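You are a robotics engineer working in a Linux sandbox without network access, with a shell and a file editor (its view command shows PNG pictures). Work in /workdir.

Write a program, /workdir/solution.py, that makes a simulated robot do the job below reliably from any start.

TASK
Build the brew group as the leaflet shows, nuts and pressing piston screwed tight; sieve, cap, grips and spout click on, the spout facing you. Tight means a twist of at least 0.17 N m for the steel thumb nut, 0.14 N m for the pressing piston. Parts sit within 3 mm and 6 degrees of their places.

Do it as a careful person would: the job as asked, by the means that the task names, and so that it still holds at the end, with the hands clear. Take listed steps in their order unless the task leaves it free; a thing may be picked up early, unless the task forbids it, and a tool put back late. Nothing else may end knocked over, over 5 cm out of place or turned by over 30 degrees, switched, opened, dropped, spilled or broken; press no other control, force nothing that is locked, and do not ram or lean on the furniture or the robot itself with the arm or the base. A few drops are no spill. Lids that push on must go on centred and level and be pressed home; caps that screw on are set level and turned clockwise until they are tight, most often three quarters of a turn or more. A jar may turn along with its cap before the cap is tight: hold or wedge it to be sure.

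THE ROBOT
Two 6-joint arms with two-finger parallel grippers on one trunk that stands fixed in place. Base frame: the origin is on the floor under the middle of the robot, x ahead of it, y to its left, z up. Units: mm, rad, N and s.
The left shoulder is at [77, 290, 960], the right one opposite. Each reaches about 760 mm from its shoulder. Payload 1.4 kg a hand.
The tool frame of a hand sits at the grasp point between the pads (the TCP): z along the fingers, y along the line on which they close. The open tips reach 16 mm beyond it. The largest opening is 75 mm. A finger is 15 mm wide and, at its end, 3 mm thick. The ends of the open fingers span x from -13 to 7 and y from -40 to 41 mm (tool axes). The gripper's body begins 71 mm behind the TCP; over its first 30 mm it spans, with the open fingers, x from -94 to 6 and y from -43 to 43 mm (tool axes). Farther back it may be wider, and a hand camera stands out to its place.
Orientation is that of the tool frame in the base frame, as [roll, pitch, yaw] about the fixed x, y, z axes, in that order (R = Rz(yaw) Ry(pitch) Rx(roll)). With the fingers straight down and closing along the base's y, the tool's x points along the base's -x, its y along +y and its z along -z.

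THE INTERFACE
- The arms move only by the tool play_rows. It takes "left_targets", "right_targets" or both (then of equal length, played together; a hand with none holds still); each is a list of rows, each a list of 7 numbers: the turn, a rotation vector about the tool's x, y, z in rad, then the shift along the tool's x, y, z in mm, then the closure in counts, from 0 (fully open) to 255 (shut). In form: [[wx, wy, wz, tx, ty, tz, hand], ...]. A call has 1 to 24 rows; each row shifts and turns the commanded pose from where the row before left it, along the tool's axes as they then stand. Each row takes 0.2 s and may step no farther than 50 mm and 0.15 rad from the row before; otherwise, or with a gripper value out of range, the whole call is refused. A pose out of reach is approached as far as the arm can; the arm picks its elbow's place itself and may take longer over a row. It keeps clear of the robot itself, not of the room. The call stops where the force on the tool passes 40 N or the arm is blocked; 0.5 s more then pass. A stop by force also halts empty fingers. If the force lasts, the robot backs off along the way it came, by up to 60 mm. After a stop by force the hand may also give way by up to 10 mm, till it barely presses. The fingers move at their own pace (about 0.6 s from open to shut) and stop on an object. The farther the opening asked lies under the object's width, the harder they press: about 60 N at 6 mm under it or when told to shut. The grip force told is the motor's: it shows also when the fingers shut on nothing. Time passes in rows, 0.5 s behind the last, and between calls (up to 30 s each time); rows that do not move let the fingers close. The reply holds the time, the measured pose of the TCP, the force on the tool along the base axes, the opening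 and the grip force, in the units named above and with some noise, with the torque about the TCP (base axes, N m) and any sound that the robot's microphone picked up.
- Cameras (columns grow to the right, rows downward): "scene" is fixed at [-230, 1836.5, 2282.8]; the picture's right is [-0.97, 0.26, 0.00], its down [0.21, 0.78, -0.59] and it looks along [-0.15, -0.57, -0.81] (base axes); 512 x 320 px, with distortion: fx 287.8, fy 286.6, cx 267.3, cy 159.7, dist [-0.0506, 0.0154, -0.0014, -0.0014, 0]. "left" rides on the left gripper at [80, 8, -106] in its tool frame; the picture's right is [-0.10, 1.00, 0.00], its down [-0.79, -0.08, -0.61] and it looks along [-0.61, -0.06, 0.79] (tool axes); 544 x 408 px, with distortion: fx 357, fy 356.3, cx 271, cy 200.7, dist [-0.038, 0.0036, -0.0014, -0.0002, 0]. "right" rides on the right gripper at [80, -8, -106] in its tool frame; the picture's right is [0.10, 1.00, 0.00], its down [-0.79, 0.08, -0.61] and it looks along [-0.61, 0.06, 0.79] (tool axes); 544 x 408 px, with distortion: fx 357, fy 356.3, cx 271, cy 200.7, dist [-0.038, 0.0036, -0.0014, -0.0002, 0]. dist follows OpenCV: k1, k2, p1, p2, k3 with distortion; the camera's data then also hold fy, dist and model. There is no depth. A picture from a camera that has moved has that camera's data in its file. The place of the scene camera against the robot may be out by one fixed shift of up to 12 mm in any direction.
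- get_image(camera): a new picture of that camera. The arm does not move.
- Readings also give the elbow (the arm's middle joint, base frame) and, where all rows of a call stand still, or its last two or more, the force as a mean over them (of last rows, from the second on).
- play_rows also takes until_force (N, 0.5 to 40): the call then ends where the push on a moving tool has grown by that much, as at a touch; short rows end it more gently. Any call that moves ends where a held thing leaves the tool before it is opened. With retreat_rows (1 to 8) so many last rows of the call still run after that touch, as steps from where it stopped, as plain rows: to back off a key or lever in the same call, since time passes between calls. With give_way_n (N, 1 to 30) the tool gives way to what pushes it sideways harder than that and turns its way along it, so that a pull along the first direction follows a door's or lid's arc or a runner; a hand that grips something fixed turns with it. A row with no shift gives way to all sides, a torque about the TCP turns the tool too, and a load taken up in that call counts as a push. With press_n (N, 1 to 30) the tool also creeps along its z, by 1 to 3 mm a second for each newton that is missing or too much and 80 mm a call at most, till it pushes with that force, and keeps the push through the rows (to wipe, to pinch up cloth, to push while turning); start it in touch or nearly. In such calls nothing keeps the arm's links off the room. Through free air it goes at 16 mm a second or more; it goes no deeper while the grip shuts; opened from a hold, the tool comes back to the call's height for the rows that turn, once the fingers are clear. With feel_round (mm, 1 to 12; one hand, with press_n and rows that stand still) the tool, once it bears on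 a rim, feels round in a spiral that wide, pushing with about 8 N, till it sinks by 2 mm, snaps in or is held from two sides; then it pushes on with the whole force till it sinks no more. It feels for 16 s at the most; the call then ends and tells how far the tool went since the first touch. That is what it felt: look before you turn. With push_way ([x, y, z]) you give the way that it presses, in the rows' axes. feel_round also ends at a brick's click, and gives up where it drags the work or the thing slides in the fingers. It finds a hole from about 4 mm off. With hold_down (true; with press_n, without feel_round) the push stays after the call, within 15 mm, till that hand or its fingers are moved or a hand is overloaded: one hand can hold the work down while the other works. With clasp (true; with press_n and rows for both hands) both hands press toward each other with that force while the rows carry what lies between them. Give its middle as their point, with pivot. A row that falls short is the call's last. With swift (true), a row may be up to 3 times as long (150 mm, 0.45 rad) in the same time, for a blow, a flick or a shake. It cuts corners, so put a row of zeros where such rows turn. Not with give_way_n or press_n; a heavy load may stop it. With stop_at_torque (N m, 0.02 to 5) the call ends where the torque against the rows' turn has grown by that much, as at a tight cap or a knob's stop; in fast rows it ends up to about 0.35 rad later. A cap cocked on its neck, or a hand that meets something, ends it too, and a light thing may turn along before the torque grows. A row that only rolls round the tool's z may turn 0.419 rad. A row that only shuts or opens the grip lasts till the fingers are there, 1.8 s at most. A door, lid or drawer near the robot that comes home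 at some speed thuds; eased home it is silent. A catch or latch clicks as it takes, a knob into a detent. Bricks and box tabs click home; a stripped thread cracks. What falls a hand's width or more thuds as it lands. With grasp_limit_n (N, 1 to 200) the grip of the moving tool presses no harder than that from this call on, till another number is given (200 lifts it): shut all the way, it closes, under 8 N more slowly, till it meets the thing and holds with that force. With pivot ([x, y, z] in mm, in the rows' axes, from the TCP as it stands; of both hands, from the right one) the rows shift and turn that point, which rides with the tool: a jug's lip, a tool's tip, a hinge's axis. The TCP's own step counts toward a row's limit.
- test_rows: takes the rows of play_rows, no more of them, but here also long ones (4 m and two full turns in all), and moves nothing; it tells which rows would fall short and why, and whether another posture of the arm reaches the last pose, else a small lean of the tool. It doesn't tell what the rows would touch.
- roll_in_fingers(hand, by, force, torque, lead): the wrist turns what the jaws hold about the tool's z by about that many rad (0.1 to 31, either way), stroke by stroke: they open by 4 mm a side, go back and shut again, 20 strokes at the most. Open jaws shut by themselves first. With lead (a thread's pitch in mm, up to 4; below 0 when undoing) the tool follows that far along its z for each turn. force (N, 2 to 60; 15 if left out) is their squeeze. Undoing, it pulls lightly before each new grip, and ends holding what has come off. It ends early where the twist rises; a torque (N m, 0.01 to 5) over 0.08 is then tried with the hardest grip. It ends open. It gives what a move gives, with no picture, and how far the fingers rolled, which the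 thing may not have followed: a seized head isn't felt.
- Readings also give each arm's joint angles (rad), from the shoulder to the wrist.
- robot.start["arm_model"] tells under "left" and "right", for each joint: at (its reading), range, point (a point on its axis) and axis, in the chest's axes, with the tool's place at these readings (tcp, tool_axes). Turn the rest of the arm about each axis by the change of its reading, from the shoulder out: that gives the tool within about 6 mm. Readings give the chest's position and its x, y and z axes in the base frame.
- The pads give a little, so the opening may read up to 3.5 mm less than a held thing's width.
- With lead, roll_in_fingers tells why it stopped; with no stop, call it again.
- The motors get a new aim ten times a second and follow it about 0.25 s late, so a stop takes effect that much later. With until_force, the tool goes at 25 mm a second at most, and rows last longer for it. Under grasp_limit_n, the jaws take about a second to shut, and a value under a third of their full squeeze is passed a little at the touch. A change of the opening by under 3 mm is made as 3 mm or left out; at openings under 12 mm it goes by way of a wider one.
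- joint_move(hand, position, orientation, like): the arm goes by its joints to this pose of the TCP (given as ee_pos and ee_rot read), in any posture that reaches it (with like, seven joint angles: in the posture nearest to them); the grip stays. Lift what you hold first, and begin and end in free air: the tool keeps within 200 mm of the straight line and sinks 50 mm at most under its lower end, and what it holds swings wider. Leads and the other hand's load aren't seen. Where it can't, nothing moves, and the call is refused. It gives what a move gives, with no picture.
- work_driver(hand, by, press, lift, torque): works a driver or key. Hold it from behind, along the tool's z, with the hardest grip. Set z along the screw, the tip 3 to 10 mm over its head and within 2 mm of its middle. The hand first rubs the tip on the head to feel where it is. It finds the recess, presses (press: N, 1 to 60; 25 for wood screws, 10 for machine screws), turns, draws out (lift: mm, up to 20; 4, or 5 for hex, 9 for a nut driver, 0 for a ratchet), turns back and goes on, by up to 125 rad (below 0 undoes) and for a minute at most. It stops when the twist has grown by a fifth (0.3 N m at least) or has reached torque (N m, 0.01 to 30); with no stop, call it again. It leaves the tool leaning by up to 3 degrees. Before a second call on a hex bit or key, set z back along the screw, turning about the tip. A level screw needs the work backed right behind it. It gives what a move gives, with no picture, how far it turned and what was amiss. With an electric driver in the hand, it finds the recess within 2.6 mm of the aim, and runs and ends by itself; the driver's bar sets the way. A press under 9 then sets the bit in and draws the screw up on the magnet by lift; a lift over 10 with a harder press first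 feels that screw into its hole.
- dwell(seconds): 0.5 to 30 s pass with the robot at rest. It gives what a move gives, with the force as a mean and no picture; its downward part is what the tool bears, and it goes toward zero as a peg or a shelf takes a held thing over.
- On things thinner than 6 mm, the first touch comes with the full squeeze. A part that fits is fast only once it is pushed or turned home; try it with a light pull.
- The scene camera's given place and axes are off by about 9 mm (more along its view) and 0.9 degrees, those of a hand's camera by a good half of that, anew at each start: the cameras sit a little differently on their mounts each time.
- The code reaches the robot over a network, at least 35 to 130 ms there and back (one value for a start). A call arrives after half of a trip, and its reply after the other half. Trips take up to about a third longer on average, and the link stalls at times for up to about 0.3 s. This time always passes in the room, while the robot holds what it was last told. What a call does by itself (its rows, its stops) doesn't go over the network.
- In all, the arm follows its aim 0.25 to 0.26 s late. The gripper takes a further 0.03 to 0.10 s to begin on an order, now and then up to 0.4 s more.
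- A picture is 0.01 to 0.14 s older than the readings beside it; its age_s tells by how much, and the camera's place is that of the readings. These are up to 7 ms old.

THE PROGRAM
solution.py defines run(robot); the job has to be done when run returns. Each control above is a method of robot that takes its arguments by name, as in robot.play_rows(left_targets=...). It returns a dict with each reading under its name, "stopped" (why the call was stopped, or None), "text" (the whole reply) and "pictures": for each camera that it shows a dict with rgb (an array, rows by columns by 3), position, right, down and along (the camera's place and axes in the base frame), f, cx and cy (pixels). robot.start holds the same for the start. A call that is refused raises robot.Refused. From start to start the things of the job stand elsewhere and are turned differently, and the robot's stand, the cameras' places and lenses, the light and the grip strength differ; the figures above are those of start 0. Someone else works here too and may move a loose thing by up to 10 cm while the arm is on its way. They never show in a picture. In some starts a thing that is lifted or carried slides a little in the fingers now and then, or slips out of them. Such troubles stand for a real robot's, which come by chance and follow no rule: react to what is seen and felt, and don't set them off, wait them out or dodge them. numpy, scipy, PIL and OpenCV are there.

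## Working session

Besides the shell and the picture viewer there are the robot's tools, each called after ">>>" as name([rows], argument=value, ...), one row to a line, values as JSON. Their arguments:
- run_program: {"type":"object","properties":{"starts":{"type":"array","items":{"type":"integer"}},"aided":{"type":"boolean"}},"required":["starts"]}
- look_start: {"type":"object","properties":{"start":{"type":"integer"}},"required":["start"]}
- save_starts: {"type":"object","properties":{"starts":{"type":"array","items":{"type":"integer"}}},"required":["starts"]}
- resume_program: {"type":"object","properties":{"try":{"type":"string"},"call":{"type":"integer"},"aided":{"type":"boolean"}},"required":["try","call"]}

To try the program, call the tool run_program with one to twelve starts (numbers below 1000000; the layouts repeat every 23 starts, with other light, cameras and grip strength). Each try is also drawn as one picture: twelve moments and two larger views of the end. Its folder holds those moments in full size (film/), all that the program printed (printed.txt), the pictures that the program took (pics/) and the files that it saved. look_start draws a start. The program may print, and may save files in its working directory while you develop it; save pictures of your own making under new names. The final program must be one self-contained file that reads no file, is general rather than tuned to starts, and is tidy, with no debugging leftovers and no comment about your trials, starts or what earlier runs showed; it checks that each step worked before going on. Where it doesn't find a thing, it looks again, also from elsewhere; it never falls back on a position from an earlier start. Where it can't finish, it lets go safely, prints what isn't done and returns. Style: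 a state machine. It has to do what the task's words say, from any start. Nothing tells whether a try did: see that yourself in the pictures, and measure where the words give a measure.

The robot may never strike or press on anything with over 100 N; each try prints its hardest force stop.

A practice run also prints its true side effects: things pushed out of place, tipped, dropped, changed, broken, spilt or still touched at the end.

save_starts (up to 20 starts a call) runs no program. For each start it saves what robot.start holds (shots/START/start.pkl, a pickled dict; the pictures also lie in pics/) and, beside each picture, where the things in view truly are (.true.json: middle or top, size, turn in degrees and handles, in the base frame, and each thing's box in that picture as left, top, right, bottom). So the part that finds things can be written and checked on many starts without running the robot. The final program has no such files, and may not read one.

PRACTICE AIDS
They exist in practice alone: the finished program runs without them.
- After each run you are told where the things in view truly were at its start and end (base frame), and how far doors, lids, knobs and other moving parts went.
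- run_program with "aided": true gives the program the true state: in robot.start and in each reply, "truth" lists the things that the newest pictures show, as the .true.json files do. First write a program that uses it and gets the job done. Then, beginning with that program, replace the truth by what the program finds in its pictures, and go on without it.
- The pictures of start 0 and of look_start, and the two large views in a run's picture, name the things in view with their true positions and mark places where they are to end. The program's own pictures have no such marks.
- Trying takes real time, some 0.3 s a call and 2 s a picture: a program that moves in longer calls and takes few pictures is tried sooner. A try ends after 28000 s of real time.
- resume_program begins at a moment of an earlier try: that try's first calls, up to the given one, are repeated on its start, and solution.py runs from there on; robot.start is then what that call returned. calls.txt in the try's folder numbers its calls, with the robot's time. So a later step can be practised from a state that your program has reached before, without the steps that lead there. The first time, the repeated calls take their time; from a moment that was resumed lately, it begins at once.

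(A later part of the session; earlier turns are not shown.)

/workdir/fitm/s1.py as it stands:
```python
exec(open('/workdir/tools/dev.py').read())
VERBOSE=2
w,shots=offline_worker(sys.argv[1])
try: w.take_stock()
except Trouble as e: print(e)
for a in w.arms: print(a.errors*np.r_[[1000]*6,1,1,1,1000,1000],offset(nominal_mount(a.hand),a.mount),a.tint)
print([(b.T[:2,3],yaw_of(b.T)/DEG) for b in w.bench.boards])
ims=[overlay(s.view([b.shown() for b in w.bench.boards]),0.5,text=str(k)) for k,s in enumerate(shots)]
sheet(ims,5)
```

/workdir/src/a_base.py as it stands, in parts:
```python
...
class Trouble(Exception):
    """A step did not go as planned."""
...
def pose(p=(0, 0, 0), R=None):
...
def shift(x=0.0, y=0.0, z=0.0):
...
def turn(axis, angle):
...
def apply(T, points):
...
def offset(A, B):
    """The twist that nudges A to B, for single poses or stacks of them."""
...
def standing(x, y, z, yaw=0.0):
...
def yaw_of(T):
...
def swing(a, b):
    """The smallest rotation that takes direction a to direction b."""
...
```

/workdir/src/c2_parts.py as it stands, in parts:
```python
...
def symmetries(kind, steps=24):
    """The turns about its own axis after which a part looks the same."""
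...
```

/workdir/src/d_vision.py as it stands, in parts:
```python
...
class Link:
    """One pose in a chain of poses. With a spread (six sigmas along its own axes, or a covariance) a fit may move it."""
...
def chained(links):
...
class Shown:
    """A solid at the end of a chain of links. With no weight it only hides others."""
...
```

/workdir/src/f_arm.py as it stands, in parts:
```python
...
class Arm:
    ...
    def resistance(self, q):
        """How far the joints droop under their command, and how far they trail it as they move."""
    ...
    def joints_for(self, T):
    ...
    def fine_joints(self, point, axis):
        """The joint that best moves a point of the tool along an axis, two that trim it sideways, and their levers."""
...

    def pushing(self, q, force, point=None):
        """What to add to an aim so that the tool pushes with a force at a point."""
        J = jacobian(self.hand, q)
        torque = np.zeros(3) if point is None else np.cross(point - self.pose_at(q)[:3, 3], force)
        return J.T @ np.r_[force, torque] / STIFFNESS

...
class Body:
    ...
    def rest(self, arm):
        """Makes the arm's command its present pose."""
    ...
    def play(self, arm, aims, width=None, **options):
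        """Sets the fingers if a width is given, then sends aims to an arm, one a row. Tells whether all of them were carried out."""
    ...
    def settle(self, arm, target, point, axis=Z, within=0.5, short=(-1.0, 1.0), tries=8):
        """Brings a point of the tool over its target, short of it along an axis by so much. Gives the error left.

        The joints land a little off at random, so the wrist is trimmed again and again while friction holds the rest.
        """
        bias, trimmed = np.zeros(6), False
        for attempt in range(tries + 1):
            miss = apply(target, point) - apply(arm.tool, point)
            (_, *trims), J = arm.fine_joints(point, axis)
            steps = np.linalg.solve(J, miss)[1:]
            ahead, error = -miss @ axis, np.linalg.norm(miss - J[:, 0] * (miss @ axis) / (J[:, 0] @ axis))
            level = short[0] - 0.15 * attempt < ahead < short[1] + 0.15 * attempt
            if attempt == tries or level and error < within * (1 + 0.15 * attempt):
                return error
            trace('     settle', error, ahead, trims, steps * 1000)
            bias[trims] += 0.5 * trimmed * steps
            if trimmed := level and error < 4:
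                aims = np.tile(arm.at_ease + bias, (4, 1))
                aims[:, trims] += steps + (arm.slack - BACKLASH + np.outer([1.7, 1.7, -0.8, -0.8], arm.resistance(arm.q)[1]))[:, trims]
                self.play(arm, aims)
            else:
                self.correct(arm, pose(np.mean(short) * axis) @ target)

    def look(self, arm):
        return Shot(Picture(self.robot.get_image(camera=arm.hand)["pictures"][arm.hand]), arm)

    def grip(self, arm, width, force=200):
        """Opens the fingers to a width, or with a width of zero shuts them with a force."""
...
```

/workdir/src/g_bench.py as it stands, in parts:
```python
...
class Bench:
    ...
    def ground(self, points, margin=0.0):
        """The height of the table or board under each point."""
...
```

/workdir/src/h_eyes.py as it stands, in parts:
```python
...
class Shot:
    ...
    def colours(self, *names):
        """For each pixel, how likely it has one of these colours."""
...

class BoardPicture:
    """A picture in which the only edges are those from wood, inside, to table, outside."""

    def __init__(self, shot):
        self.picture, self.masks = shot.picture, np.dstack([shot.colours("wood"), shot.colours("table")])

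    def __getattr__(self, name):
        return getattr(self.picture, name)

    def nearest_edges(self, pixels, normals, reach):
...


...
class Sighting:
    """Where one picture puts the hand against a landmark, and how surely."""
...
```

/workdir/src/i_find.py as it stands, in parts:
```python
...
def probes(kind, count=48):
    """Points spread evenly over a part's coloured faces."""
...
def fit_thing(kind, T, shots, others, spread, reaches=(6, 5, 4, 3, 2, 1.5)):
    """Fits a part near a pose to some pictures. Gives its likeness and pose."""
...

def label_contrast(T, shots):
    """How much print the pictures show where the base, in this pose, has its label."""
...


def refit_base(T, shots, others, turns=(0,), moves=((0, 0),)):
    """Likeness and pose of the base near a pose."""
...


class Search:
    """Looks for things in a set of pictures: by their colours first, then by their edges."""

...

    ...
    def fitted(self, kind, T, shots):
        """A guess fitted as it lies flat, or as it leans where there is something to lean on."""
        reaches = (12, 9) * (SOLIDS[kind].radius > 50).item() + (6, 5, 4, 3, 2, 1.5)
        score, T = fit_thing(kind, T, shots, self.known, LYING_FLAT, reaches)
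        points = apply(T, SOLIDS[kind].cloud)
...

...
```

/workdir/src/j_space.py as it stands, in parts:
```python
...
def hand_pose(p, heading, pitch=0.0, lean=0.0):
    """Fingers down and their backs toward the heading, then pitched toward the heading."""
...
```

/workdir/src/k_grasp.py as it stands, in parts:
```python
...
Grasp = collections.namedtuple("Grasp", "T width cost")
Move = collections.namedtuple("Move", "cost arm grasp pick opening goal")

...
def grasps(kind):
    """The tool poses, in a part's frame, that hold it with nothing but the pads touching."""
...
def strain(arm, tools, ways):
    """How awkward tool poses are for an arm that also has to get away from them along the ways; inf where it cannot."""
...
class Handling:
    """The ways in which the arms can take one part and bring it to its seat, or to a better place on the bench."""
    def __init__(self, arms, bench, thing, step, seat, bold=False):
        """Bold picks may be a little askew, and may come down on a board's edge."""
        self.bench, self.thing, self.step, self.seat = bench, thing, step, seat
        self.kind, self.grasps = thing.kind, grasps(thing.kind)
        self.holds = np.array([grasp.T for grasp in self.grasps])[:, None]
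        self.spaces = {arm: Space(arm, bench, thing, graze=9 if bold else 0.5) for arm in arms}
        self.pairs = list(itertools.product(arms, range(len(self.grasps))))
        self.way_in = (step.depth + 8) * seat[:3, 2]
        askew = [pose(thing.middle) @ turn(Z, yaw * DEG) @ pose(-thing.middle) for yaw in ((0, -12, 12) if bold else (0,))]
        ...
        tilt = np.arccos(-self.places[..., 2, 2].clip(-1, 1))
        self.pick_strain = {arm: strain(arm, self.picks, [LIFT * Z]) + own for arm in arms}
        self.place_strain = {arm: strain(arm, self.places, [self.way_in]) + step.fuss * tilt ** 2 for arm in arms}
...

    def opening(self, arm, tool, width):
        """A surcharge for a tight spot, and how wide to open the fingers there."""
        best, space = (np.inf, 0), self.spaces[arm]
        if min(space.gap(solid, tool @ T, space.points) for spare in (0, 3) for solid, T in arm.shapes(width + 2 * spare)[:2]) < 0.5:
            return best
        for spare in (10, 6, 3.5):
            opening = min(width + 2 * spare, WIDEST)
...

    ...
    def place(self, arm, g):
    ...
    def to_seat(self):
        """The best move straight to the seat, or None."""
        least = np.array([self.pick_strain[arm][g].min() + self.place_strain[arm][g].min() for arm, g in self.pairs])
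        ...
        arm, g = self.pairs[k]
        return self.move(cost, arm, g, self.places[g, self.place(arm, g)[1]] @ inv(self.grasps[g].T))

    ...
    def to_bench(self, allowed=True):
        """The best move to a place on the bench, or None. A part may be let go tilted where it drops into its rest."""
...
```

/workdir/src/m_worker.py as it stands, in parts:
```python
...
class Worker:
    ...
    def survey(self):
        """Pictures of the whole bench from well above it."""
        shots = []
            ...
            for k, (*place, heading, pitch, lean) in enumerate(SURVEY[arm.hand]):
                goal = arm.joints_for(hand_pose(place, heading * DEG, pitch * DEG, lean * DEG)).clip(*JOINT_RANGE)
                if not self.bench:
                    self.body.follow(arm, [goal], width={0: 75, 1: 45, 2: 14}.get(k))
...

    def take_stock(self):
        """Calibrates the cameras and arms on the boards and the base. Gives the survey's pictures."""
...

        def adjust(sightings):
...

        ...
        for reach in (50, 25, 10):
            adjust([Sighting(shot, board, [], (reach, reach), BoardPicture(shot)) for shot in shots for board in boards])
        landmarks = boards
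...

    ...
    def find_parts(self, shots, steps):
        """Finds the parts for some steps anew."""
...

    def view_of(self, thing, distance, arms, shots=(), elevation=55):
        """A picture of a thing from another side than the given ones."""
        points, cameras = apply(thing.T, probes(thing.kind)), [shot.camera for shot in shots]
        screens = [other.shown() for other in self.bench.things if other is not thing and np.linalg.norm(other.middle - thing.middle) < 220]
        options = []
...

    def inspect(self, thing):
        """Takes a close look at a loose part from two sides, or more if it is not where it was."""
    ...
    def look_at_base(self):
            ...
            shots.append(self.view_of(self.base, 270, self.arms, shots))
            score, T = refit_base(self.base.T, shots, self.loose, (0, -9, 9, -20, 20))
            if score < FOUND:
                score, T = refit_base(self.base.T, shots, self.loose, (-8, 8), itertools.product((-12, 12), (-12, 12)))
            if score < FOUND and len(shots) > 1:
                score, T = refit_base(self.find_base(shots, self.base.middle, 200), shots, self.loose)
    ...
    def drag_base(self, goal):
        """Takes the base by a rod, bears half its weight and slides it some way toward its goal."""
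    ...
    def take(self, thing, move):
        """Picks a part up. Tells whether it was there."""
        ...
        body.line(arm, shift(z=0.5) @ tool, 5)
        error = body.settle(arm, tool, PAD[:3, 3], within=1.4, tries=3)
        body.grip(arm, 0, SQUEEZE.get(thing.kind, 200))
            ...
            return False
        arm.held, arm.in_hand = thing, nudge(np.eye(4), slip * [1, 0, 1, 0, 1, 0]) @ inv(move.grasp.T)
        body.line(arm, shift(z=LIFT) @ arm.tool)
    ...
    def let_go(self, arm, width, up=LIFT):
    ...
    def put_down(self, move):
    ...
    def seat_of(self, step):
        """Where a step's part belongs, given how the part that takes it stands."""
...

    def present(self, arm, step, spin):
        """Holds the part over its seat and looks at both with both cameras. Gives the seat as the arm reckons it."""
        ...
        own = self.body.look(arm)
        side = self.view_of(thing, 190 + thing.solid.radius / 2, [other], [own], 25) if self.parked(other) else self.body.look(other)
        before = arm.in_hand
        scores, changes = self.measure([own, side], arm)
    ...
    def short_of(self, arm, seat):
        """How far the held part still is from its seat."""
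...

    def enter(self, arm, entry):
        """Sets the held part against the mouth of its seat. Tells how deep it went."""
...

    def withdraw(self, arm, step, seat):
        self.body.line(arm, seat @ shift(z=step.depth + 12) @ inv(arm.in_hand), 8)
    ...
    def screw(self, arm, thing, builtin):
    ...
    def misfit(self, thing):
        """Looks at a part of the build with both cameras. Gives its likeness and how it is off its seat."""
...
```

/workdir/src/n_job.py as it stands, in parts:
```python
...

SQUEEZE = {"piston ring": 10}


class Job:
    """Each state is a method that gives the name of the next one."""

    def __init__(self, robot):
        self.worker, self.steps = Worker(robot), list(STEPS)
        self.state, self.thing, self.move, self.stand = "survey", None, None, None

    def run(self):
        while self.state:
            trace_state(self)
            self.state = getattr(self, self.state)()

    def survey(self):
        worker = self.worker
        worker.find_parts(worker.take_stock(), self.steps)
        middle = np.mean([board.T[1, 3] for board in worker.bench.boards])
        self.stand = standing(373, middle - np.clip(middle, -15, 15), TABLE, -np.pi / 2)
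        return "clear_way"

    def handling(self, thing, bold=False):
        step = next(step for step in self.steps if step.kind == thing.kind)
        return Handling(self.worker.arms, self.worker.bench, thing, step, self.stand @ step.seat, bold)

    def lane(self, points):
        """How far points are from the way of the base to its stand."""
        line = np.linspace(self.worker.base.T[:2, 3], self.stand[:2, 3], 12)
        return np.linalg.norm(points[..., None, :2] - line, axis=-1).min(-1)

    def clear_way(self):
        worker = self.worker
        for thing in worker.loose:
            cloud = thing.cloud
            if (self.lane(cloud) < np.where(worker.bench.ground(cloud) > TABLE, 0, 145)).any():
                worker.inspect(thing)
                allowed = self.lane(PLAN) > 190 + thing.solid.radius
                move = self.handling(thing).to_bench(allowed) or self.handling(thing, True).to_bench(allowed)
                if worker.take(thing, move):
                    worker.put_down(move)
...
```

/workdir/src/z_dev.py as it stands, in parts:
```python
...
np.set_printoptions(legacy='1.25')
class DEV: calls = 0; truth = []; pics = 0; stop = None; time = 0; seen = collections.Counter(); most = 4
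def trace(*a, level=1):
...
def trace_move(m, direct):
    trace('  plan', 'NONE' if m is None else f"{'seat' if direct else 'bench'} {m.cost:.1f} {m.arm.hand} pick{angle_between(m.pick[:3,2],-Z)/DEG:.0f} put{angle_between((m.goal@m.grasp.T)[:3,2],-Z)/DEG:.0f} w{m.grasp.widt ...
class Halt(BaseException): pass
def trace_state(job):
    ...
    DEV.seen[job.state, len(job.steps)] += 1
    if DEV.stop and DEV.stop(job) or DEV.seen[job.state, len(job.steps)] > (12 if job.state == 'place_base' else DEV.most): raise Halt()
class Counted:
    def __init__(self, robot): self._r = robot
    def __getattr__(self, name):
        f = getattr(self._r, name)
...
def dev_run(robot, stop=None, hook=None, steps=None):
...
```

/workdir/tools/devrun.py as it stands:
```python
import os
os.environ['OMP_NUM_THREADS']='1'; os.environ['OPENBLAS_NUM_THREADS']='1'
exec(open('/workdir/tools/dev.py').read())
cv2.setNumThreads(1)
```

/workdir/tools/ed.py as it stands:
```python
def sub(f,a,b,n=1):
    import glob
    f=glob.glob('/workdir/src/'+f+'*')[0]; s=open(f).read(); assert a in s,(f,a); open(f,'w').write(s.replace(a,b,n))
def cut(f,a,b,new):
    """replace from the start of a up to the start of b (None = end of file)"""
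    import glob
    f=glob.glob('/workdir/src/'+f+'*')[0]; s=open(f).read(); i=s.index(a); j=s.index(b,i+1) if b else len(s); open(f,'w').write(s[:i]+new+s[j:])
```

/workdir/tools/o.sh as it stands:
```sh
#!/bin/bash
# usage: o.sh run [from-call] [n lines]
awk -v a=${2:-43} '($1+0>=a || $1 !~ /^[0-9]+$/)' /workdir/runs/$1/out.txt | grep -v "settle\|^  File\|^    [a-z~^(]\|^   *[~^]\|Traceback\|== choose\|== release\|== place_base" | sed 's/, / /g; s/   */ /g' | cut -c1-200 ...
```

View /workdir/pics/a.png

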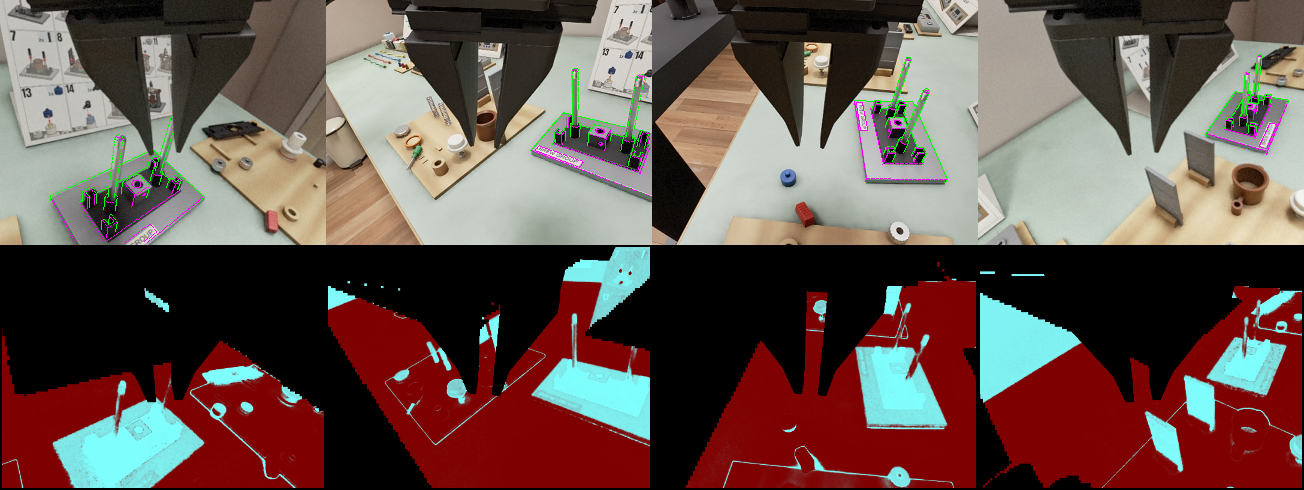

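```bash
cd /workdir; python3 - <<'E'
exec(open('/workdir/tools/ed.py').read())
cut('h_','class BoardPicture','    def __getattr__','''class ColourPicture:
    """A picture in which the only edges are those from some colours, inside, to others, outside."""

    def __init__(self, shot, inside, outside):
        self.picture, self.masks = shot.picture, np.dstack([shot.colours(*inside), shot.colours(*outside)])

''')
sub('m_','adjust([Sighting(shot, board, [], (reach, reach), BoardPicture(shot)) for shot in shots for board in boards])','''adjust([Sighting(shot, board, [], (reach, reach), ColourPicture(shot, ["wood"], ["table"]))
                    for shot in shots for board in boards])''')
sub('i_','''def label_contrast''','''def fit_by_colour(kind, T, shots):
    """Draws a large part from afar onto the outline of its colour."""
    item = Shown(SOLIDS[kind], [Link(pose(T[:3, 3]), LYING_FLAT), Link(pose(R=T[:3, :3]))])
    views = [shot.view([item]) for shot in shots]
    for shot, view in zip(shots, views):
        view.picture = ColourPicture(shot, PAINT[kind], ["table", "wood"])
    fit(views, (30, 30, 20, 20, 12, 12, 7), 160)
    return chained(item.links)


def label_contrast''')
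sub('i_','''        reaches = (12, 9) * (SOLIDS[kind].radius > 50).item() + (6, 5, 4, 3, 2, 1.5)
''','''        reaches = (6, 5, 4, 3, 2, 1.5)
        if SOLIDS[kind].radius > 50:
            T, reaches = fit_by_colour(kind, T, shots), (9, 7) + reaches
''')
cut('i_','def refit_base','class Search','''def refit_base(T, shots, others):
    """Likeness and pose of the base near a pose."""
    starts = [fit_by_colour("base", T, shots), *[T @ turn(Z, yaw * DEG) for yaw in (0, -9, 9)]]
    return max((fit_thing("base", T, shots, others, LYING_FLAT, (12, 9, 7, 5, 3, 2, 1.5)) for T in starts), key=first)


''')
sub('m_','''refit_base(self.base.T, shots, self.loose, (0, -9, 9, -20, 20))
            if score < FOUND:
                score, T = refit_base(self.base.T, shots, self.loose, (-8, 8), itertools.product((-12, 12), (-12, 12)))
''','''refit_base(self.base.T, shots, self.loose)
''')
E
cat >> fitm/s3.py <<'E'
for k in range(8):
    T0=standing(570+RANDOM.normal()*15,60+RANDOM.normal()*15,740,(-83+RANDOM.normal()*15)*DEG); T=fit_by_colour('base',T0,sh); T1=fit_by_colour('base',T0,sh[2:3]); print(T0[:2,3],round(yaw_of(T0)/DEG),T[:2,3],round(yaw_of(T)/DEG),T1[:2,3],round(yaw_of(T1)/DEG))
E
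python3 fitm/s3.py; python3 fitm/s1.py 018_start1 | head -3 | cut -c1-250; ls fitm; grep -l "find_parts\|Search(" fitm/*.py
```

```text
[7, 17, 16, 4] [(array([558.,  67., 740.]), 75), (array([563.,  54., 740.]), -75)]
0.5757647345803847 [571.96  61.63 739.94]
[571.89  58.02] -73 [571.55  61.91] -83 [572.02  59.81] -83
[571.57  51.96] -78 [571.46  61.52] -83 [571.99  59.72] -83
[589.56  74.21] -94 [571.39  61.7 ] -83 [572.25  60.02] -83
[551.02  50.65] -82 [571.46  61.74] -83 [571.91  60.1 ] -83
[535.12  56.72] -102 [556.85  61.57] -101 [532.05  89.6 ] -121
[559.02  51.84] -88 [571.45  61.68] -82 [572.05  60.71] -83
[576.17  75.64] -85 [571.51  61.73] -82 [572.    61.22] -83
[590.5   50.02] -78 [571.42  61.53] -83 [572.12  60.05] -83
   0       base [560.0, 60.0, 740.0] 4 [(0.45, 0), (0.46, 0)]
   0       base [608.0, -256.0, 748.0] 4 [(0.2, 0), (-0.12, 0), (-0.19, 0), (-0.11, 0), (0.07, 0), (-0.24, 0)]
   0       base [576.0, 284.0, 748.0] 4 [(-0.23, 0), (-0.24, 0), (-0.21, 0), (0.05, 0), (-0.2, 0), (0.07, 0)]
C0.pkl
C1.pkl
C3.pkl
C4.pkl
C5.pkl
C6.pkl
C7.pkl
C8.pkl
C9.pkl
D0.pkl
D1.pkl
D2.pkl
D3.pkl
D4.pkl
D5.pkl
D6.pkl
D7.pkl
D8.pkl
D9.pkl
S0.pkl
S1.pkl
S2.pkl
S3.pkl
S4.pkl
S5.pkl
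S6.pkl
S7.pkl
S8.pkl
S9.pkl
base0.py
base1.py
base2.py
board1.py
cal1.pkl
cal1.py
cal12.pkl
cal14.pkl
cal16.pkl
cal2.py
cal3.py
cal4.py
cal5.py
cal6.py
cal7.pkl
cal7.py
cal9.pkl
col0.py
col1.py
col2.py
col3.py
common.py
den.py
den2.py
det1.py
finger.py
fr.py
mos.py
mos2.py
mot.py
mot2.py
mot3.py
mot4.py
mounts.pkl
parts.py
plan1.py
s1.py
s2.py
s3.py
surv.py
trunk.py
trunk2.py
fitm/cal6.py
fitm/den.py
fitm/den2.py
fitm/det1.py
fitm/plan1.py
fitm/s3.pyTraceback (most recent call last):
  File "/workdir/fitm/s1.py", line 4, in <module>
    try: w.take_stock()
         ~~~~~~~~~~~~^^
  File "/workdir/src/m_worker.py", line 97, in take_stock
    self.base = self.base or Thing("base", self.find_base(shots))
                                           ~~~~~~~~~~~~~~^^^^^^^
  File "/workdir/src/m_worker.py", line 103, in find_base
    score, T = Search(self.bench, shots, self.loose).find("base", near, within)
               ~~~~~~~~~~~~~~~~~~~~~~~~~~~~~~~~~~~~~~~~~~^^^^^^^^^^^^^^^^^^^^^^
  File "/workdir/src/i_find.py", line 187, in find
    trace('     ', kind, spot, len(shots), [(round(s, 2), round(lean_of(kind, T) / DEG)) for s, T in fits], level=2)
    ~~~~~^^^^^^^^^^^^^^^^^^^^^^^^^^^^^^^^^^^^^^^^^^^^^^^^^^^^^^^^^^^^^^^^^^^^^^^^^^^^^^^^^^^^^^^^^^^^^^^^^^^^^^^^^^^
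  File "/workdir/src/z_dev.py", line 7, in trace
    if level <= VERBOSE: print('%4d' % DEV.calls, *[np.round(x, 2 if np.abs(x).max() < 1 else 1).tolist() if isinstance(x, (np.ndarray, float, np.floating)) or isinstance(x, list) and x and isinstance(x[0], np.ndarray) else x for x in a], flush=True)
                         ~~~~~^^^^^^^^^^^^^^^^^^^^^^^^^^^^^^^^^^^^^^^^^^^^^^^^^^^^^^^^^^^^^^^^^^^^^^^^^^^^^^^^^^^^^^^^^^^^^^^^^^^^^^^^^^^^^^^^^^^^^^^^^^^^^^^^^^^^^^^^^^^^^^^^^^^^^^^^^^^^^^^^^^^^^^^^^^^^^^^^^^^^^^^^^^^^^^^^^^^^^^^^^^^^^^^^^^^^^^^^^^^^
BrokenPipeError: [Errno 32] Broken pipe
Exception ignored on flushing sys.stdout:
BrokenPipeError: [Errno 32] Broken pipe
```

```bash
cd /workdir; python3 - <<'E'
import cv2,glob,numpy as np
im=cv2.imread('runs/018_start16/v0150.jpg')[90:330,520:760]
f=sorted(glob.glob('runs/018_start16/pics/*right.png'))[-1]; r=cv2.imread(f)[::-1,::-1]; print(f)
cv2.imwrite('pics/a.png',np.hstack([cv2.resize(im,(560,560),interpolation=cv2.INTER_CUBIC),cv2.resize(r[190:330,200:340],(560,560),interpolation=cv2.INTER_CUBIC)]))
E
```

```text
runs/018_start16/pics/180_right.png
```

View /workdir/pics/a.png

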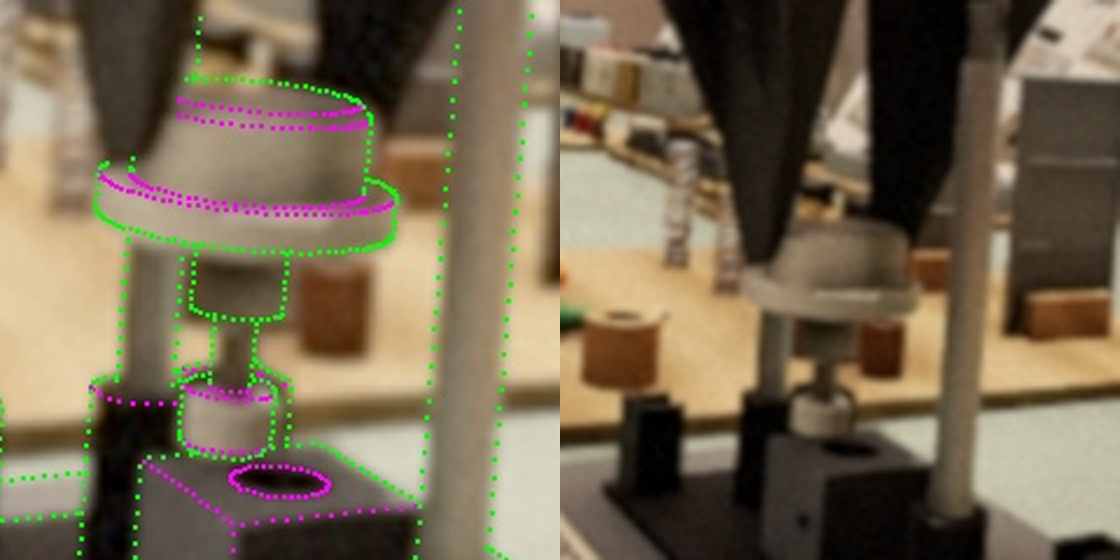

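```bash
cd /workdir; python3 - <<'E'
exec(open('/workdir/tools/ed.py').read())
# ---- arm: trimming, peck, push
sub('f_','''                aims = np.tile(arm.at_ease + bias, (4, 1))
                aims[:, trims] += steps + (arm.slack - BACKLASH + np.outer([1.7, 1.7, -0.8, -0.8], arm.resistance(arm.q)[1]))[:, trims]
                self.play(arm, aims)
''','''                self.play(arm, arm.trimming(trims, steps) + bias)
''')
sub('f_','''    def pushing(self''','''    def trimming(self, joints, steps):
        """Aims that bring some joints so much further, always from the same side, while friction holds the others."""
        aims = np.tile(self.at_ease, (4, 1))
        aims[:, joints] += steps + (self.slack - BACKLASH + np.outer([1.7, 1.7, -0.8, -0.8], self.resistance(self.q)[1]))[:, joints]
        return aims

    def pushing(self''')
sub('f_','''    def look(self, arm):''','''    def peck(self, arm, spot, point, axis, depth, anew):
        """Sends a point of the tool past a spot by one joint alone. To aim anew, it first backs off and is trimmed."""
        (main, *trims), J = arm.fine_joints(point, axis)
        inward, miss = np.eye(6)[main] / (-J[:, 0] @ axis), spot - apply(arm.tool, point)
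        ease, lag, aims = arm.at_ease, np.sign(inward) * arm.resistance(arm.q)[1], []
        if anew:
            steps = np.linalg.solve(J, miss)[1:]
            aims = [ease - 5 * inward - lag] * 3 + list(arm.trimming(trims, steps) - 5 * inward)
            ease[trims] += steps
        self.play(arm, aims + [ease + lag + way * inward for way in np.linspace(2 - 5 * anew, depth - miss @ axis, 5)])

    def push(self, arm, point, axis, force, stir=0.0):
        """Pushes with a point of the tool against an axis for a moment, while a sideways force goes round."""
        (main, *_), J = arm.fine_joints(point, axis)
        lag = np.eye(6)[main] * np.sign(-J[:, 0] @ axis) * arm.resistance(arm.q)[1]
        efforts = np.r_[0.1, 0.25, 0.45, 0.65, 0.85, np.ones(14 if stir else 3), 0.65, 0.3]
        angles, stirs = np.arange(len(efforts)) * 0.9, stir * efforts * np.linspace(0.3, 1.1, len(efforts))
        forces = np.c_[stirs * np.cos(angles), stirs * np.sin(angles), -force * efforts] @ swing(Z, axis).T
        self.play(arm, [arm.at_ease + lag + arm.pushing(arm.q, force, apply(arm.tool, point)) for force in forces] + [arm.at_ease])

    def look(self, arm):''')
# ---- handling of a held part
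sub('k_','''        """Bold picks may be a little askew, and may come down on a board's edge."""
        self.bench, self.thing, self.step, self.seat = bench, thing, step, seat
        self.kind, self.grasps = thing.kind, grasps(thing.kind)
''','''        """Bold picks may be a little askew, and may come down on a board's edge. A part in hand keeps its grasp."""
        self.bench, self.thing, self.kind, self.grasps = bench, thing, thing.kind, grasps(thing.kind)
        if holders := [arm for arm in arms if arm.held is thing]:
            arms, self.grasps = holders, [Grasp(inv(arm.in_hand), arm.width + 1, 0) for arm in holders]
''')
sub('k_','''{arm: strain(arm, self.picks, [LIFT * Z]) + own for arm in arms}''','''{arm: own if arm.held else strain(arm, self.picks, [LIFT * Z]) + own for arm in arms}''')
sub('k_','''        best, space = (np.inf, 0), self.spaces[arm]
''','''        best, space = (np.inf, 0), self.spaces[arm]
        if arm.held:
            return 0, width
''')
sub('k_','''"cost arm grasp pick opening goal"''','''"cost arm grasp pick opening goal"''')
sub('k_','''        """The best move straight to the seat, or None."""''','''        """The best move straight to the seat, or None. Its goal is counted from the seat."""''')
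sub('k_','''self.places[g, self.place(arm, g)[1]] @ inv(self.grasps[g].T))''','''symmetries(self.kind)[self.place(arm, g)[1]])''')
sub('k_','''(step.depth + 8) * seat[:3, 2]''','''(step.depth + 22 - 12 * seat[2, 2]) * seat[:3, 2]''')
# ---- worker
sub('m_','''                goal = arm.joints_for(hand_pose(place, heading * DEG, pitch * DEG, lean * DEG)).clip(*JOINT_RANGE)
''','''                elsewhere = standing(*RANDOM.normal(0, [20, 20, 0, 0.15]) * bool(self.bench))
                goal = arm.joints_for(hand_pose(place, heading * DEG, pitch * DEG, lean * DEG) @ elsewhere).clip(*JOINT_RANGE)
''')
sub('m_','''"""Pictures of the whole bench from well above it."""''','''"""Pictures of the whole bench from well above it; each time from somewhat other places."""''')
cut('m_','''        error = body.settle(arm, tool, PAD[:3, 3], within=1.4, tries=3)''','''        arm.held, arm.in_hand = thing''','''        for attempt in range(3):
            error = body.settle(arm, shift(z=1.3 * attempt) @ tool, PAD[:3, 3], within=1.4, tries=3)
            body.grip(arm, 0, SQUEEZE.get(thing.kind, 200))
            slip = offset(arm.tool, tool)
            trace('  shut', arm.width, move.grasp.width, error, slip * [1, 1, 1, 57, 57, 57])
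            if arm.width < move.grasp.width + 1.5:
                break
            body.grip(arm, move.opening)
        if not -4.5 < arm.width - move.grasp.width < 1.5:
            self.let_go(arm, move.opening)
            return False
''')
cut('m_','''        side = self.view_of(thing, 190''','''        before = arm.in_hand''','''        foot = probes(thing.kind)[probes(thing.kind)[:, 2] < 15]
        points = np.r_[apply(thing.T, foot), apply(thing.T, foot - 7 * Z)]
        side = self.view_of(thing, 185 + thing.solid.radius / 2, [other], [own, *earlier], 25, points)
        earlier[:] = [side]
''')
sub('m_','def present(self, arm, step, spin):','def present(self, arm, step, spin, earlier):')
sub('m_','''shots=(), elevation=55):
        """A picture of a thing from another side than the given ones."""
        points, cameras = apply(thing.T, probes(thing.kind)), [shot.camera for shot in shots]
''','''shots=(), elevation=55, points=None):
        """A picture of a thing, or of some points at it, from another side than the given ones."""
        points, cameras = apply(thing.T, probes(thing.kind)) if points is None else points, [shot.camera for shot in shots]
''')
cut('m_','''    def enter(self''','''    def withdraw''','''    def enter(self, arm, entry, depth):
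        """Pecks with the held part round the mouth of its seat until it goes in so deep. Tells whether it did."""
        axis, point = entry[:3, 2], arm.in_hand[:3, 3]
        error = self.body.settle(arm, entry @ inv(arm.in_hand), point, axis, 0.5, (1.8, 6.5), 5)
        for attempt in range(7):
            spot = apply(entry, RANDOM.normal(0, 0.35 * attempt ** 0.5, 3) * [1, 1, 0])
            self.body.peck(arm, spot, point, axis, 7, attempt > 0)
            trace('  peck', error, apply(inv(entry), spot)[:2], offset(entry, arm.tool @ arm.in_hand) * [1, 1, 1, 57, 57, 57])
            if self.short_of(arm, entry) < -depth:
                return True
        return False

    def insert(self, arm, step, seat):
        """Works the held part into its seat. Tells whether it went in."""
        body, axis, point = self.body, seat[:3, 2], arm.in_hand[:3, 3]
        body.sounds = ""
        if not self.enter(arm, seat @ shift(z=step.depth), 1.2 if step.torque or step.press else 2.7):
            return False
        if step.torque:
            return True
        if self.short_of(arm, seat) > 4:
            body.line(arm, seat @ shift(z=-3) @ inv(arm.in_hand), 6)
            trace('  slid', offset(seat, arm.tool @ arm.in_hand) * [1, 1, 1, 57, 57, 57])
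        for force, stir in ((step.press, 0), (1.4 * step.press, 2)) if step.press else ((4, 0), (7, 2.5)):
            if "click" in body.sounds if step.press else self.short_of(arm, seat) < 1.2:
                return True
            body.push(arm, point, axis, force, stir)
            trace('  push', force, stir, offset(seat, arm.tool @ arm.in_hand) * [1, 1, 1, 57, 57, 57])
        return self.short_of(arm, seat) < 4

''')
cut('n_','SQUEEZE = ',None,'''SQUEEZE = {"piston ring": 10}


class Job:
    """Each state is a method that gives the name of the next one."""

    def __init__(self, robot):
        self.worker, self.steps, self.state = Worker(robot), list(STEPS), "survey"
        self.thing, self.move, self.misses, self.troubles = None, None, 0, 0

    def run(self):
        while self.state:
            trace_state(self)
            try:
                self.state = getattr(self, self.state)()
            except (Trouble, self.worker.body.robot.Refused) as trouble:
                print("Trouble: %s." % trouble)
                self.troubles += 1
                self.state = "recover"

    def survey(self):
        self.worker.find_parts(self.worker.take_stock(), self.steps)
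        return "choose"

    def stand(self, step):
        """Where the base is to stand for a step: near the robot, but at first with room for the pin in front of it."""
        middle = np.mean([board.T[1, 3] for board in self.worker.bench.boards])
        return standing(464 if step.kind in ("ejector piston", "locking pin") else 366, middle - np.clip(middle, -15, 15), TABLE, -np.pi / 2)

    def base_is_placed(self):
        stand = self.stand(self.steps[0])
        leeway = [30, 24, 12 * DEG] if stand[0, 3] > 400 else [16, 11, 3.5 * DEG]
        return (abs(offset(stand, self.worker.base.T)[[0, 1, 5]]) < leeway).all()

    def handling(self, thing, bold=False):
        step = next(step for step in self.steps if step.kind == thing.kind)
        seat = self.stand(step) @ step.seat if self.state == "clear_way" else self.worker.seat_of(step)
        return Handling(self.worker.arms, self.worker.bench, thing, step, seat, bold)

    def lane(self, points):
        """How far points are from the way of the base to its last stand."""
        corners = [T[:2, 3] for T in (self.worker.base.T, self.stand(self.steps[0]), self.stand(self.steps[-1]))]
        line = np.linspace(corners[:2], corners[1:], 8).reshape(-1, 2)
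        return np.linalg.norm(points[..., None, :2] - line, axis=-1).min(-1)

    def clear_way(self):
        worker = self.worker
        for thing in worker.loose:
            cloud = thing.cloud
            if (self.lane(cloud) < np.where(worker.bench.ground(cloud) > TABLE, 0, 145)).any():
                worker.inspect(thing)
                allowed = self.lane(PLAN) > 190 + thing.solid.radius
                move = self.handling(thing).to_bench(allowed) or self.handling(thing, True).to_bench(allowed)
                if worker.take(thing, move):
                    worker.put_down(move)
                return "clear_way"
        return "place_base"

    def place_base(self):
        self.worker.look_at_base()
        if self.base_is_placed():
            return "choose"
        self.worker.drag_base(self.stand(self.steps[0]))
        return "place_base"

    def choose(self):
        if not self.steps:
            return None
        if len(self.worker.built) < 3 and not self.base_is_placed():
            return "clear_way"
        parts = [thing for thing in self.worker.loose if thing.kind == self.steps[0].kind]
        if not parts:
            raise Trouble("no %s was found" % self.steps[0].kind)
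        self.thing, self.misses = min(parts, key=lambda thing: np.linalg.norm(thing.middle - self.worker.base.middle)), 0
        return "fetch"

    def fetch(self):
        worker, thing = self.worker, self.thing
        racked = any(np.linalg.norm((T - thing.T)[:3, 3]) < 5 for T in worker.bench.racked(thing.kind))
        if (self.misses or not racked) and not worker.inspect(thing):
            raise Trouble("the %s is no longer where it was" % thing.kind)
        handling = self.handling(thing)
        direct = self.move = handling.to_seat()
        if direct is None or direct.cost > 3:
            detour = handling.to_bench() or self.handling(thing, True).to_bench()
            if direct is None or detour and detour.cost + 1 < direct.cost:
                self.move = detour
        trace_move(self.move, self.move is direct)
        self.misses += 1
        if self.move is None or self.misses > 8:
            raise Trouble("the %s cannot be picked up" % thing.kind)
        if not worker.take(thing, self.move):
            return "fetch"
        if self.move is direct:
            return "fit"
        worker.put_down(self.move)
        return "fetch"

    def fit(self):
        worker, step, arm, side_views = self.worker, self.steps[0], self.move.arm, []
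        for _ in range(2):
            seat = worker.present(arm, step, self.move.goal, side_views)
            if worker.insert(arm, step, seat):
                return "release"
            worker.withdraw(arm, step, seat)
        raise Trouble("the %s does not go in" % step.kind)

    def release(self):
        worker = self.worker
        worker.let_go(self.move.arm, self.move.grasp.width + 2 * LET_GO, 22)
        at = self.thing.T
        worker.built[self.thing] = self.steps[0]
        self.thing.T = worker.seat_of(self.steps[0]) @ self.move.goal
        if self.steps[0].torque:
            self.thing.T = at
            worker.screw(self.move.arm, self.thing, len(self.steps) % 2 == 0)
        score, twist = worker.misfit(self.thing)
        self.steps.pop(0)
        return "choose"

    def recover(self):
        worker = self.worker
        for arm in worker.arms:
            worker.body.rest(arm)
            if arm.held:
                arm.held.T = arm.tool @ arm.in_hand
                if (move := self.handling(arm.held).to_bench()) is None:
                    return "fit"
                trace_skip(self, arm.held)
                worker.put_down(move)
        worker.look_at_base()
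        worker.find_parts(worker.survey(), self.steps)
        return "choose"


''')
sub('z_','class Halt(','''def trace_skip(job, thing):
    if DEV.skip:
        job.worker.put_down(job.handling(thing).to_bench()); job.steps.pop(0); job.state = 'choose'; trace('SKIP', thing.kind); job.run(); raise Halt()
class Halt(''')
sub('z_','most = 4','most = 4; skip = True')
sub('z_',"(12 if job.state == 'place_base' else DEV.most)","(12 if job.state == 'place_base' else 2 if job.state == 'recover' else DEV.most)")
E
cat > solution.py <<'E'
exec(open('/workdir/tools/devrun.py').read())
def run(robot): dev_run(robot, steps=lambda s: {16: STEPS[:5], 1: STEPS[9:12], 12: STEPS[4:10] + STEPS[12:]}[s], stop=lambda job: time.time() - DEV.t0 > 1100)
E
sed -n 1,30p fitm/plan1.py
```

```text
import sys; exec(open('/workdir/tools/devrun.py').read())
for st in map(int,sys.argv[1:]):
    arms,shots,truth,B=calibrated(st); bench=Bench(B[:2],*colour_plan(shots,'table')); f=f'/workdir/fitm/D{st}.pkl'
    if not os.path.exists(f):
        S=Search(bench,shots,[])
        for kind in PAINT:
            for n in range(2 if kind in('spring','side frame','thumb nut','grip') else 1):
                sc,T=S.find(kind)
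                if sc>.42: S.add(Thing(kind,T))
                else: print('missing',kind,sc)
        pickle.dump([(t.kind,t.T) for t in S.known],open(f,'wb'))
    bench.things=[Thing(*t) for t in pickle.load(open(f,'rb'))]; base=bench.things[0]
    y=(B[0].T[1,3]+B[1].T[1,3])/2; base.T=standing(370,y-np.clip(y,-20,20),740,-np.pi/2); loose=bench.things[1:]; print(st,base.T[:2,3])
    def d(m): 
        if m is None: return 'NONE'
        return f"{m.cost:.1f} {m.arm.hand[0]} pick{angle_between(m.pick[:3,2],-Z)/DEG:.0f} put{angle_between((m.goal@m.grasp.T)[:3,2],-Z)/DEG:.0f} w{m.grasp.width:.0f}+{m.opening-m.grasp.width:.0f}"
    for step in STEPS:
        th=next((t for t in loose if t.kind==step.kind),None)
        if th is None: bench.things.append(Thing(step.kind,base.T@step.seat)); continue
        t0=time.time(); H=Handling(arms,bench,th,step,base.T@step.seat); m=H.to_seat(); o=f'  {step.kind[:6]} L{lean_of(th.kind,th.T)/DEG:.0f} {d(m)} {time.time()-t0:.1f}s'
        if m is None or m.cost>2.5:
            m=H.to_bench(); o+=f' | {d(m)} '+(f'{m.goal[:3,3].round()} L{lean_of(th.kind,m.goal)/DEG:.0f}' if m else '')+f' {time.time()-t0:.1f}s'
        if os.environ.get('ALL') or '|' in o or m.cost>1.3: print(o,flush=True)
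        loose.remove(th); th.T=base.T@step.seat
```

```bash
cd /workdir; sed -i 's/^        th=next((t for t in loose/        dx=(464 if step in STEPS[:2] else 366)-base.T[0,3]\n        for t in bench.things:\n            if t not in loose: t.T=shift(dx)@t.T\n        th=next((t for t in loose/' fitm/plan1.py; (timeout 200 python3 fitm/plan1.py 1 > /tmp/p1.txt &  timeout 200 python3 fitm/plan1.py 3 > /tmp/p2.txt; wait); cat /tmp/p1.txt /tmp/p2.txt
```

```text
1 [370.    25.02]
  lockin L86 NONE 0.8s | 2.2 l pick22 put18 w14+20 [354.  29. 747.] L90 5.6s
  head p L10 NONE 0.7s | NONE  1.3s
  cap L0 NONE 1.6s | NONE  2.3s
  grip L20 NONE 0.7s | 1.3 r pick20 put0 w30+20 [ 476. -220.  748.] L0 2.3s
3 [370.    84.25]
  lockin L92 NONE 1.2s | 3.4 l pick37 put26 w14+20 [353.  63. 757.] L100 5.1s
  head p L7 1.9 r pick27 put30 w56+19 0.9s
  cap L0 1.3 r pick20 put20 w24+20 1.6s
  spout L55 NONE 0.1s | NONE  0.4s
  grip L90 NONE 0.2s | NONE  1.3s
```

>>> run_program(starts=[16,1,12], aided=true)

```text
start 16: the program ran to its end; ended at 107 s after 46 calls; force stops 0; side effects: none; picture: runs/020_start16/film.png
truly, at the start (base frame, mm): brew group base middle [489.0, -8.0, 810.0], turned -73.0 degrees; ejector piston middle [366.0, 189.0, 770.0], turned -61.0 degrees; locking pin middle [397.0, 236.0, 755.0], turned -88.0 degrees; piston ring middle [385.0, 301.0, 758.0], turned -88.0 degrees; brew cylinder middle [478.0, 203.0, 770.0], turned -88.0 degrees; long spring middle [475.0, 298.0, 777.0], turned -88.0 degrees; side frame middle [580.0, 296.0, 801.0], turned -88.0 degrees; long spring middle [473.0, 358.0, 777.0], turned -88.0 degrees; side frame middle [583.0, 207.0, 801.0], turned -88.0 degrees; head plate middle [649.0, -150.0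, 755.0], turned -97.0 degrees; valve plunger middle [394.0, -144.0, 763.0], turned 57.0 degrees; coffee sieve middle [383.0, 370.0, 758.0], turned -88.0 degrees; steel thumb nut middle [532.0, -182.0, 755.0], turned 15.0 degrees; steel thumb nut middle [486.0, -194.0, 755.0], turned -39.0 degrees; pressing piston middle [474.0, -378.0, 778.0], turned -163.0 degrees; valve cap middle [334.0, -209.0, 752.0], turned -6.0 degrees
truly, at the end (base frame, mm): brew group base middle [489.0, -8.0, 810.0], turned -73.0 degrees; ejector piston middle [366.0, 189.0, 770.0], turned -61.0 degrees; brew cylinder middle [478.0, 203.0, 770.0], turned -88.0 degrees; long spring middle [475.0, 298.0, 777.0], turned -88.0 degrees; side frame middle [580.0, 296.0, 801.0], turned -88.0 degrees; long spring middle [473.0, 358.0, 777.0], turned -88.0 degrees; side frame middle [583.0, 207.0, 801.0], turned -88.0 degrees; head plate middle [649.0, -150.0, 755.0], turned -97.0 degrees; valve plunger middle [394.0, -144.0, 763.0], turned 57.0 degrees; steel thumb nut middle [532.0, -182.0, 755.0], turned 15.0 degrees; steel thumb nut middle [486.0, -194.0, 755.0], turned -39.0 degrees; pressing piston middle [474.0, -378.0, 778.0], turned -163.0 degrees; valve cap middle [334.0, -209.0, 752.0], turned -6.0 degrees; coffee spout middle [655.0, -288.0, 749.0], turned 106.0 degrees; release grip middle [379.0, -205.0, 755.0], turned 1.0 degrees; release grip middle [351.0, -284.0, 755.0], turned 1.0 degrees

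start 1: the program ran to its end; ended at 105 s after 46 calls; force stops 0; side effects: none; picture: runs/020_start1/film.png
truly, at the start (base frame, mm): brew group base middle [570.0, 60.0, 810.0], turned -83.0 degrees; ejector piston middle [414.0, 240.0, 770.0], turned 176.0 degrees; locking pin middle [346.0, 317.0, 755.0], turned 102.0 degrees; piston ring middle [369.0, 368.0, 758.0], turned -91.0 degrees; brew cylinder middle [488.0, 246.0, 770.0], turned 91.0 degrees; long spring middle [459.0, 362.0, 777.0], turned -91.0 degrees; side frame middle [564.0, 356.0, 801.0], turned -91.0 degrees; long spring middle [460.0, 422.0, 777.0], turned -91.0 degrees; side frame middle [563.0, 266.0, 801.0], turned -91.0 degrees; head plate middle [626.0, -251.0, 759.0], turned -103.0 degrees; valve plunger middle [516.0, -364.0, 763.0], turned 3.0 degrees; coffee sieve middle [370.0, 438.0, 758.0], turned -91.0 degrees; steel thumb nut middle [535.0, -172.0, 755.0], turned -14.0 degrees; steel thumb nut middle [557.0, -112.0, 755.0], turned -163.0 degrees; pressing piston middle [509.0, -309.0, 778.0], turned -23.0 degrees; valve cap middle [401.0, -51.0, 752.0], turned 144.0 degrees
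truly, at the end (base frame, mm): brew group base middle [570.0, 60.0, 810.0], turned -83.0 degrees; locking pin middle [346.0, 317.0, 755.0], turned 102.0 degrees; piston ring middle [369.0, 368.0, 758.0], turned -91.0 degrees; side frame middle [564.0, 356.0, 801.0], turned -91.0 degrees; side frame middle [563.0, 266.0, 801.0], turned -91.0 degrees; head plate middle [626.0, -251.0, 759.0], turned -103.0 degrees; valve plunger middle [516.0, -364.0, 763.0], turned 3.0 degrees; coffee sieve middle [370.0, 438.0, 758.0], turned -91.0 degrees; steel thumb nut middle [535.0, -172.0, 755.0], turned -14.0 degrees; steel thumb nut middle [557.0, -112.0, 755.0], turned -163.0 degrees; pressing piston middle [509.0, -309.0, 778.0], turned -23.0 degrees; valve cap middle [401.0, -51.0, 752.0], turned 144.0 degrees; coffee spout middle [442.0, -363.0, 757.0], turned -59.0 degrees; release grip middle [357.0, -327.0, 755.0], turned 148.0 degrees; release grip middle [436.0, -104.0, 752.0], turned 37.0 degrees; brew group fittings board middle [490.0, -247.0, 748.0], turned -87.0 degrees

start 12: the program ran to its end; ended at 101 s after 46 calls; force stops 0; side effects: none; picture: runs/020_start12/film.png
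truly, at the start (base frame, mm): brew group base middle [486.0, -39.0, 810.0], turned -2.0 degrees; ejector piston middle [349.0, 44.0, 762.0], turned -129.0 degrees; locking pin middle [328.0, 263.0, 748.0], turned 71.0 degrees; piston ring middle [396.0, 271.0, 758.0], turned -91.0 degrees; brew cylinder middle [491.0, 150.0, 770.0], turned -152.0 degrees; long spring middle [486.0, 264.0, 777.0], turned -91.0 degrees; side frame middle [591.0, 257.0, 801.0], turned -91.0 degrees; long spring middle [487.0, 324.0, 777.0], turned -91.0 degrees; side frame middle [590.0, 167.0, 801.0], turned -91.0 degrees; head plate middle [591.0, -290.0, 763.0], turned -90.0 degrees; valve plunger middle [736.0, -328.0, 755.0], turned 169.0 degrees; coffee sieve middle [398.0, 341.0, 758.0], turned -91.0 degrees; steel thumb nut middle [480.0, -200.0, 755.0], turned -121.0 degrees; steel thumb nut middle [521.0, -244.0, 755.0], turned 178.0 degrees; pressing piston middle [518.0, -364.0, 778.0], turned -9.0 degrees; valve cap middle [410.0, -439.0, 760.0], turned 41.0 degrees
truly, at the end (base frame, mm): brew group base middle [486.0, -39.0, 810.0], turned -2.0 degrees; ejector piston middle [349.0, 44.0, 762.0], turned -129.0 degrees; piston ring middle [396.0, 271.0, 758.0], turned -91.0 degrees; brew cylinder middle [491.0, 150.0, 770.0], turned -152.0 degrees; long spring middle [486.0, 264.0, 777.0], turned -91.0 degrees; side frame middle [591.0, 257.0, 801.0], turned -91.0 degrees; long spring middle [487.0, 324.0, 777.0], turned -91.0 degrees; side frame middle [590.0, 167.0, 801.0], turned -91.0 degrees; head plate middle [591.0, -290.0, 763.0], turned -90.0 degrees; coffee sieve middle [398.0, 341.0, 758.0], turned -91.0 degrees; steel thumb nut middle [480.0, -200.0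, 755.0], turned -121.0 degrees; steel thumb nut middle [521.0, -244.0, 755.0], turned 178.0 degrees; pressing piston middle [518.0, -364.0, 778.0], turned -9.0 degrees; valve cap middle [410.0, -439.0, 760.0], turned 41.0 degrees; coffee spout middle [448.0, -267.0, 757.0], turned 5.0 degrees; release grip middle [361.0, -344.0, 755.0], turned 90.0 degrees
```

```bash
cd /workdir; sed -i 's/== choose/== choose\\|== fit\\|  drag/' tools/o.sh; for s in 16 1 12; do echo "##### $s"; tools/o.sh 020_start$s 43 90; done
```

```text
##### 16
 46 found plunger 0.75 [396.0 -145.0 763.0] yaw -6 lean 0 off [1.6 -0.7 -0.3] true yaw 57.0 tilt 0
StopIteration
##### 1
 46 found cap 0.75 [404.0 -50.0 752.0] yaw -9 lean 0 off [3.3 0.7 -0.2] true yaw 144.0 tilt 0
StopIteration
##### 12
 46 found ejector piston 0.67 [350.0 44.0 762.0] yaw -2 lean 0 off [1.1 0.0 0.5] true yaw -129.0 tilt 0
StopIteration
```

```bash
cd /workdir; python3 - <<'E'
exec(open('/workdir/tools/ed.py').read())
sub('n_','next(step for step in self.steps if step.kind == thing.kind)','next(step for step in self.steps[:1] + STEPS if step.kind == thing.kind)')
E
(top -b -d 60 -n 6 | grep -A4 "^%Cpu\|  PID" | grep -v "^--\|MiB\|^$\|PID" > /tmp/top.txt &) 
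```

```text
(no output)
```

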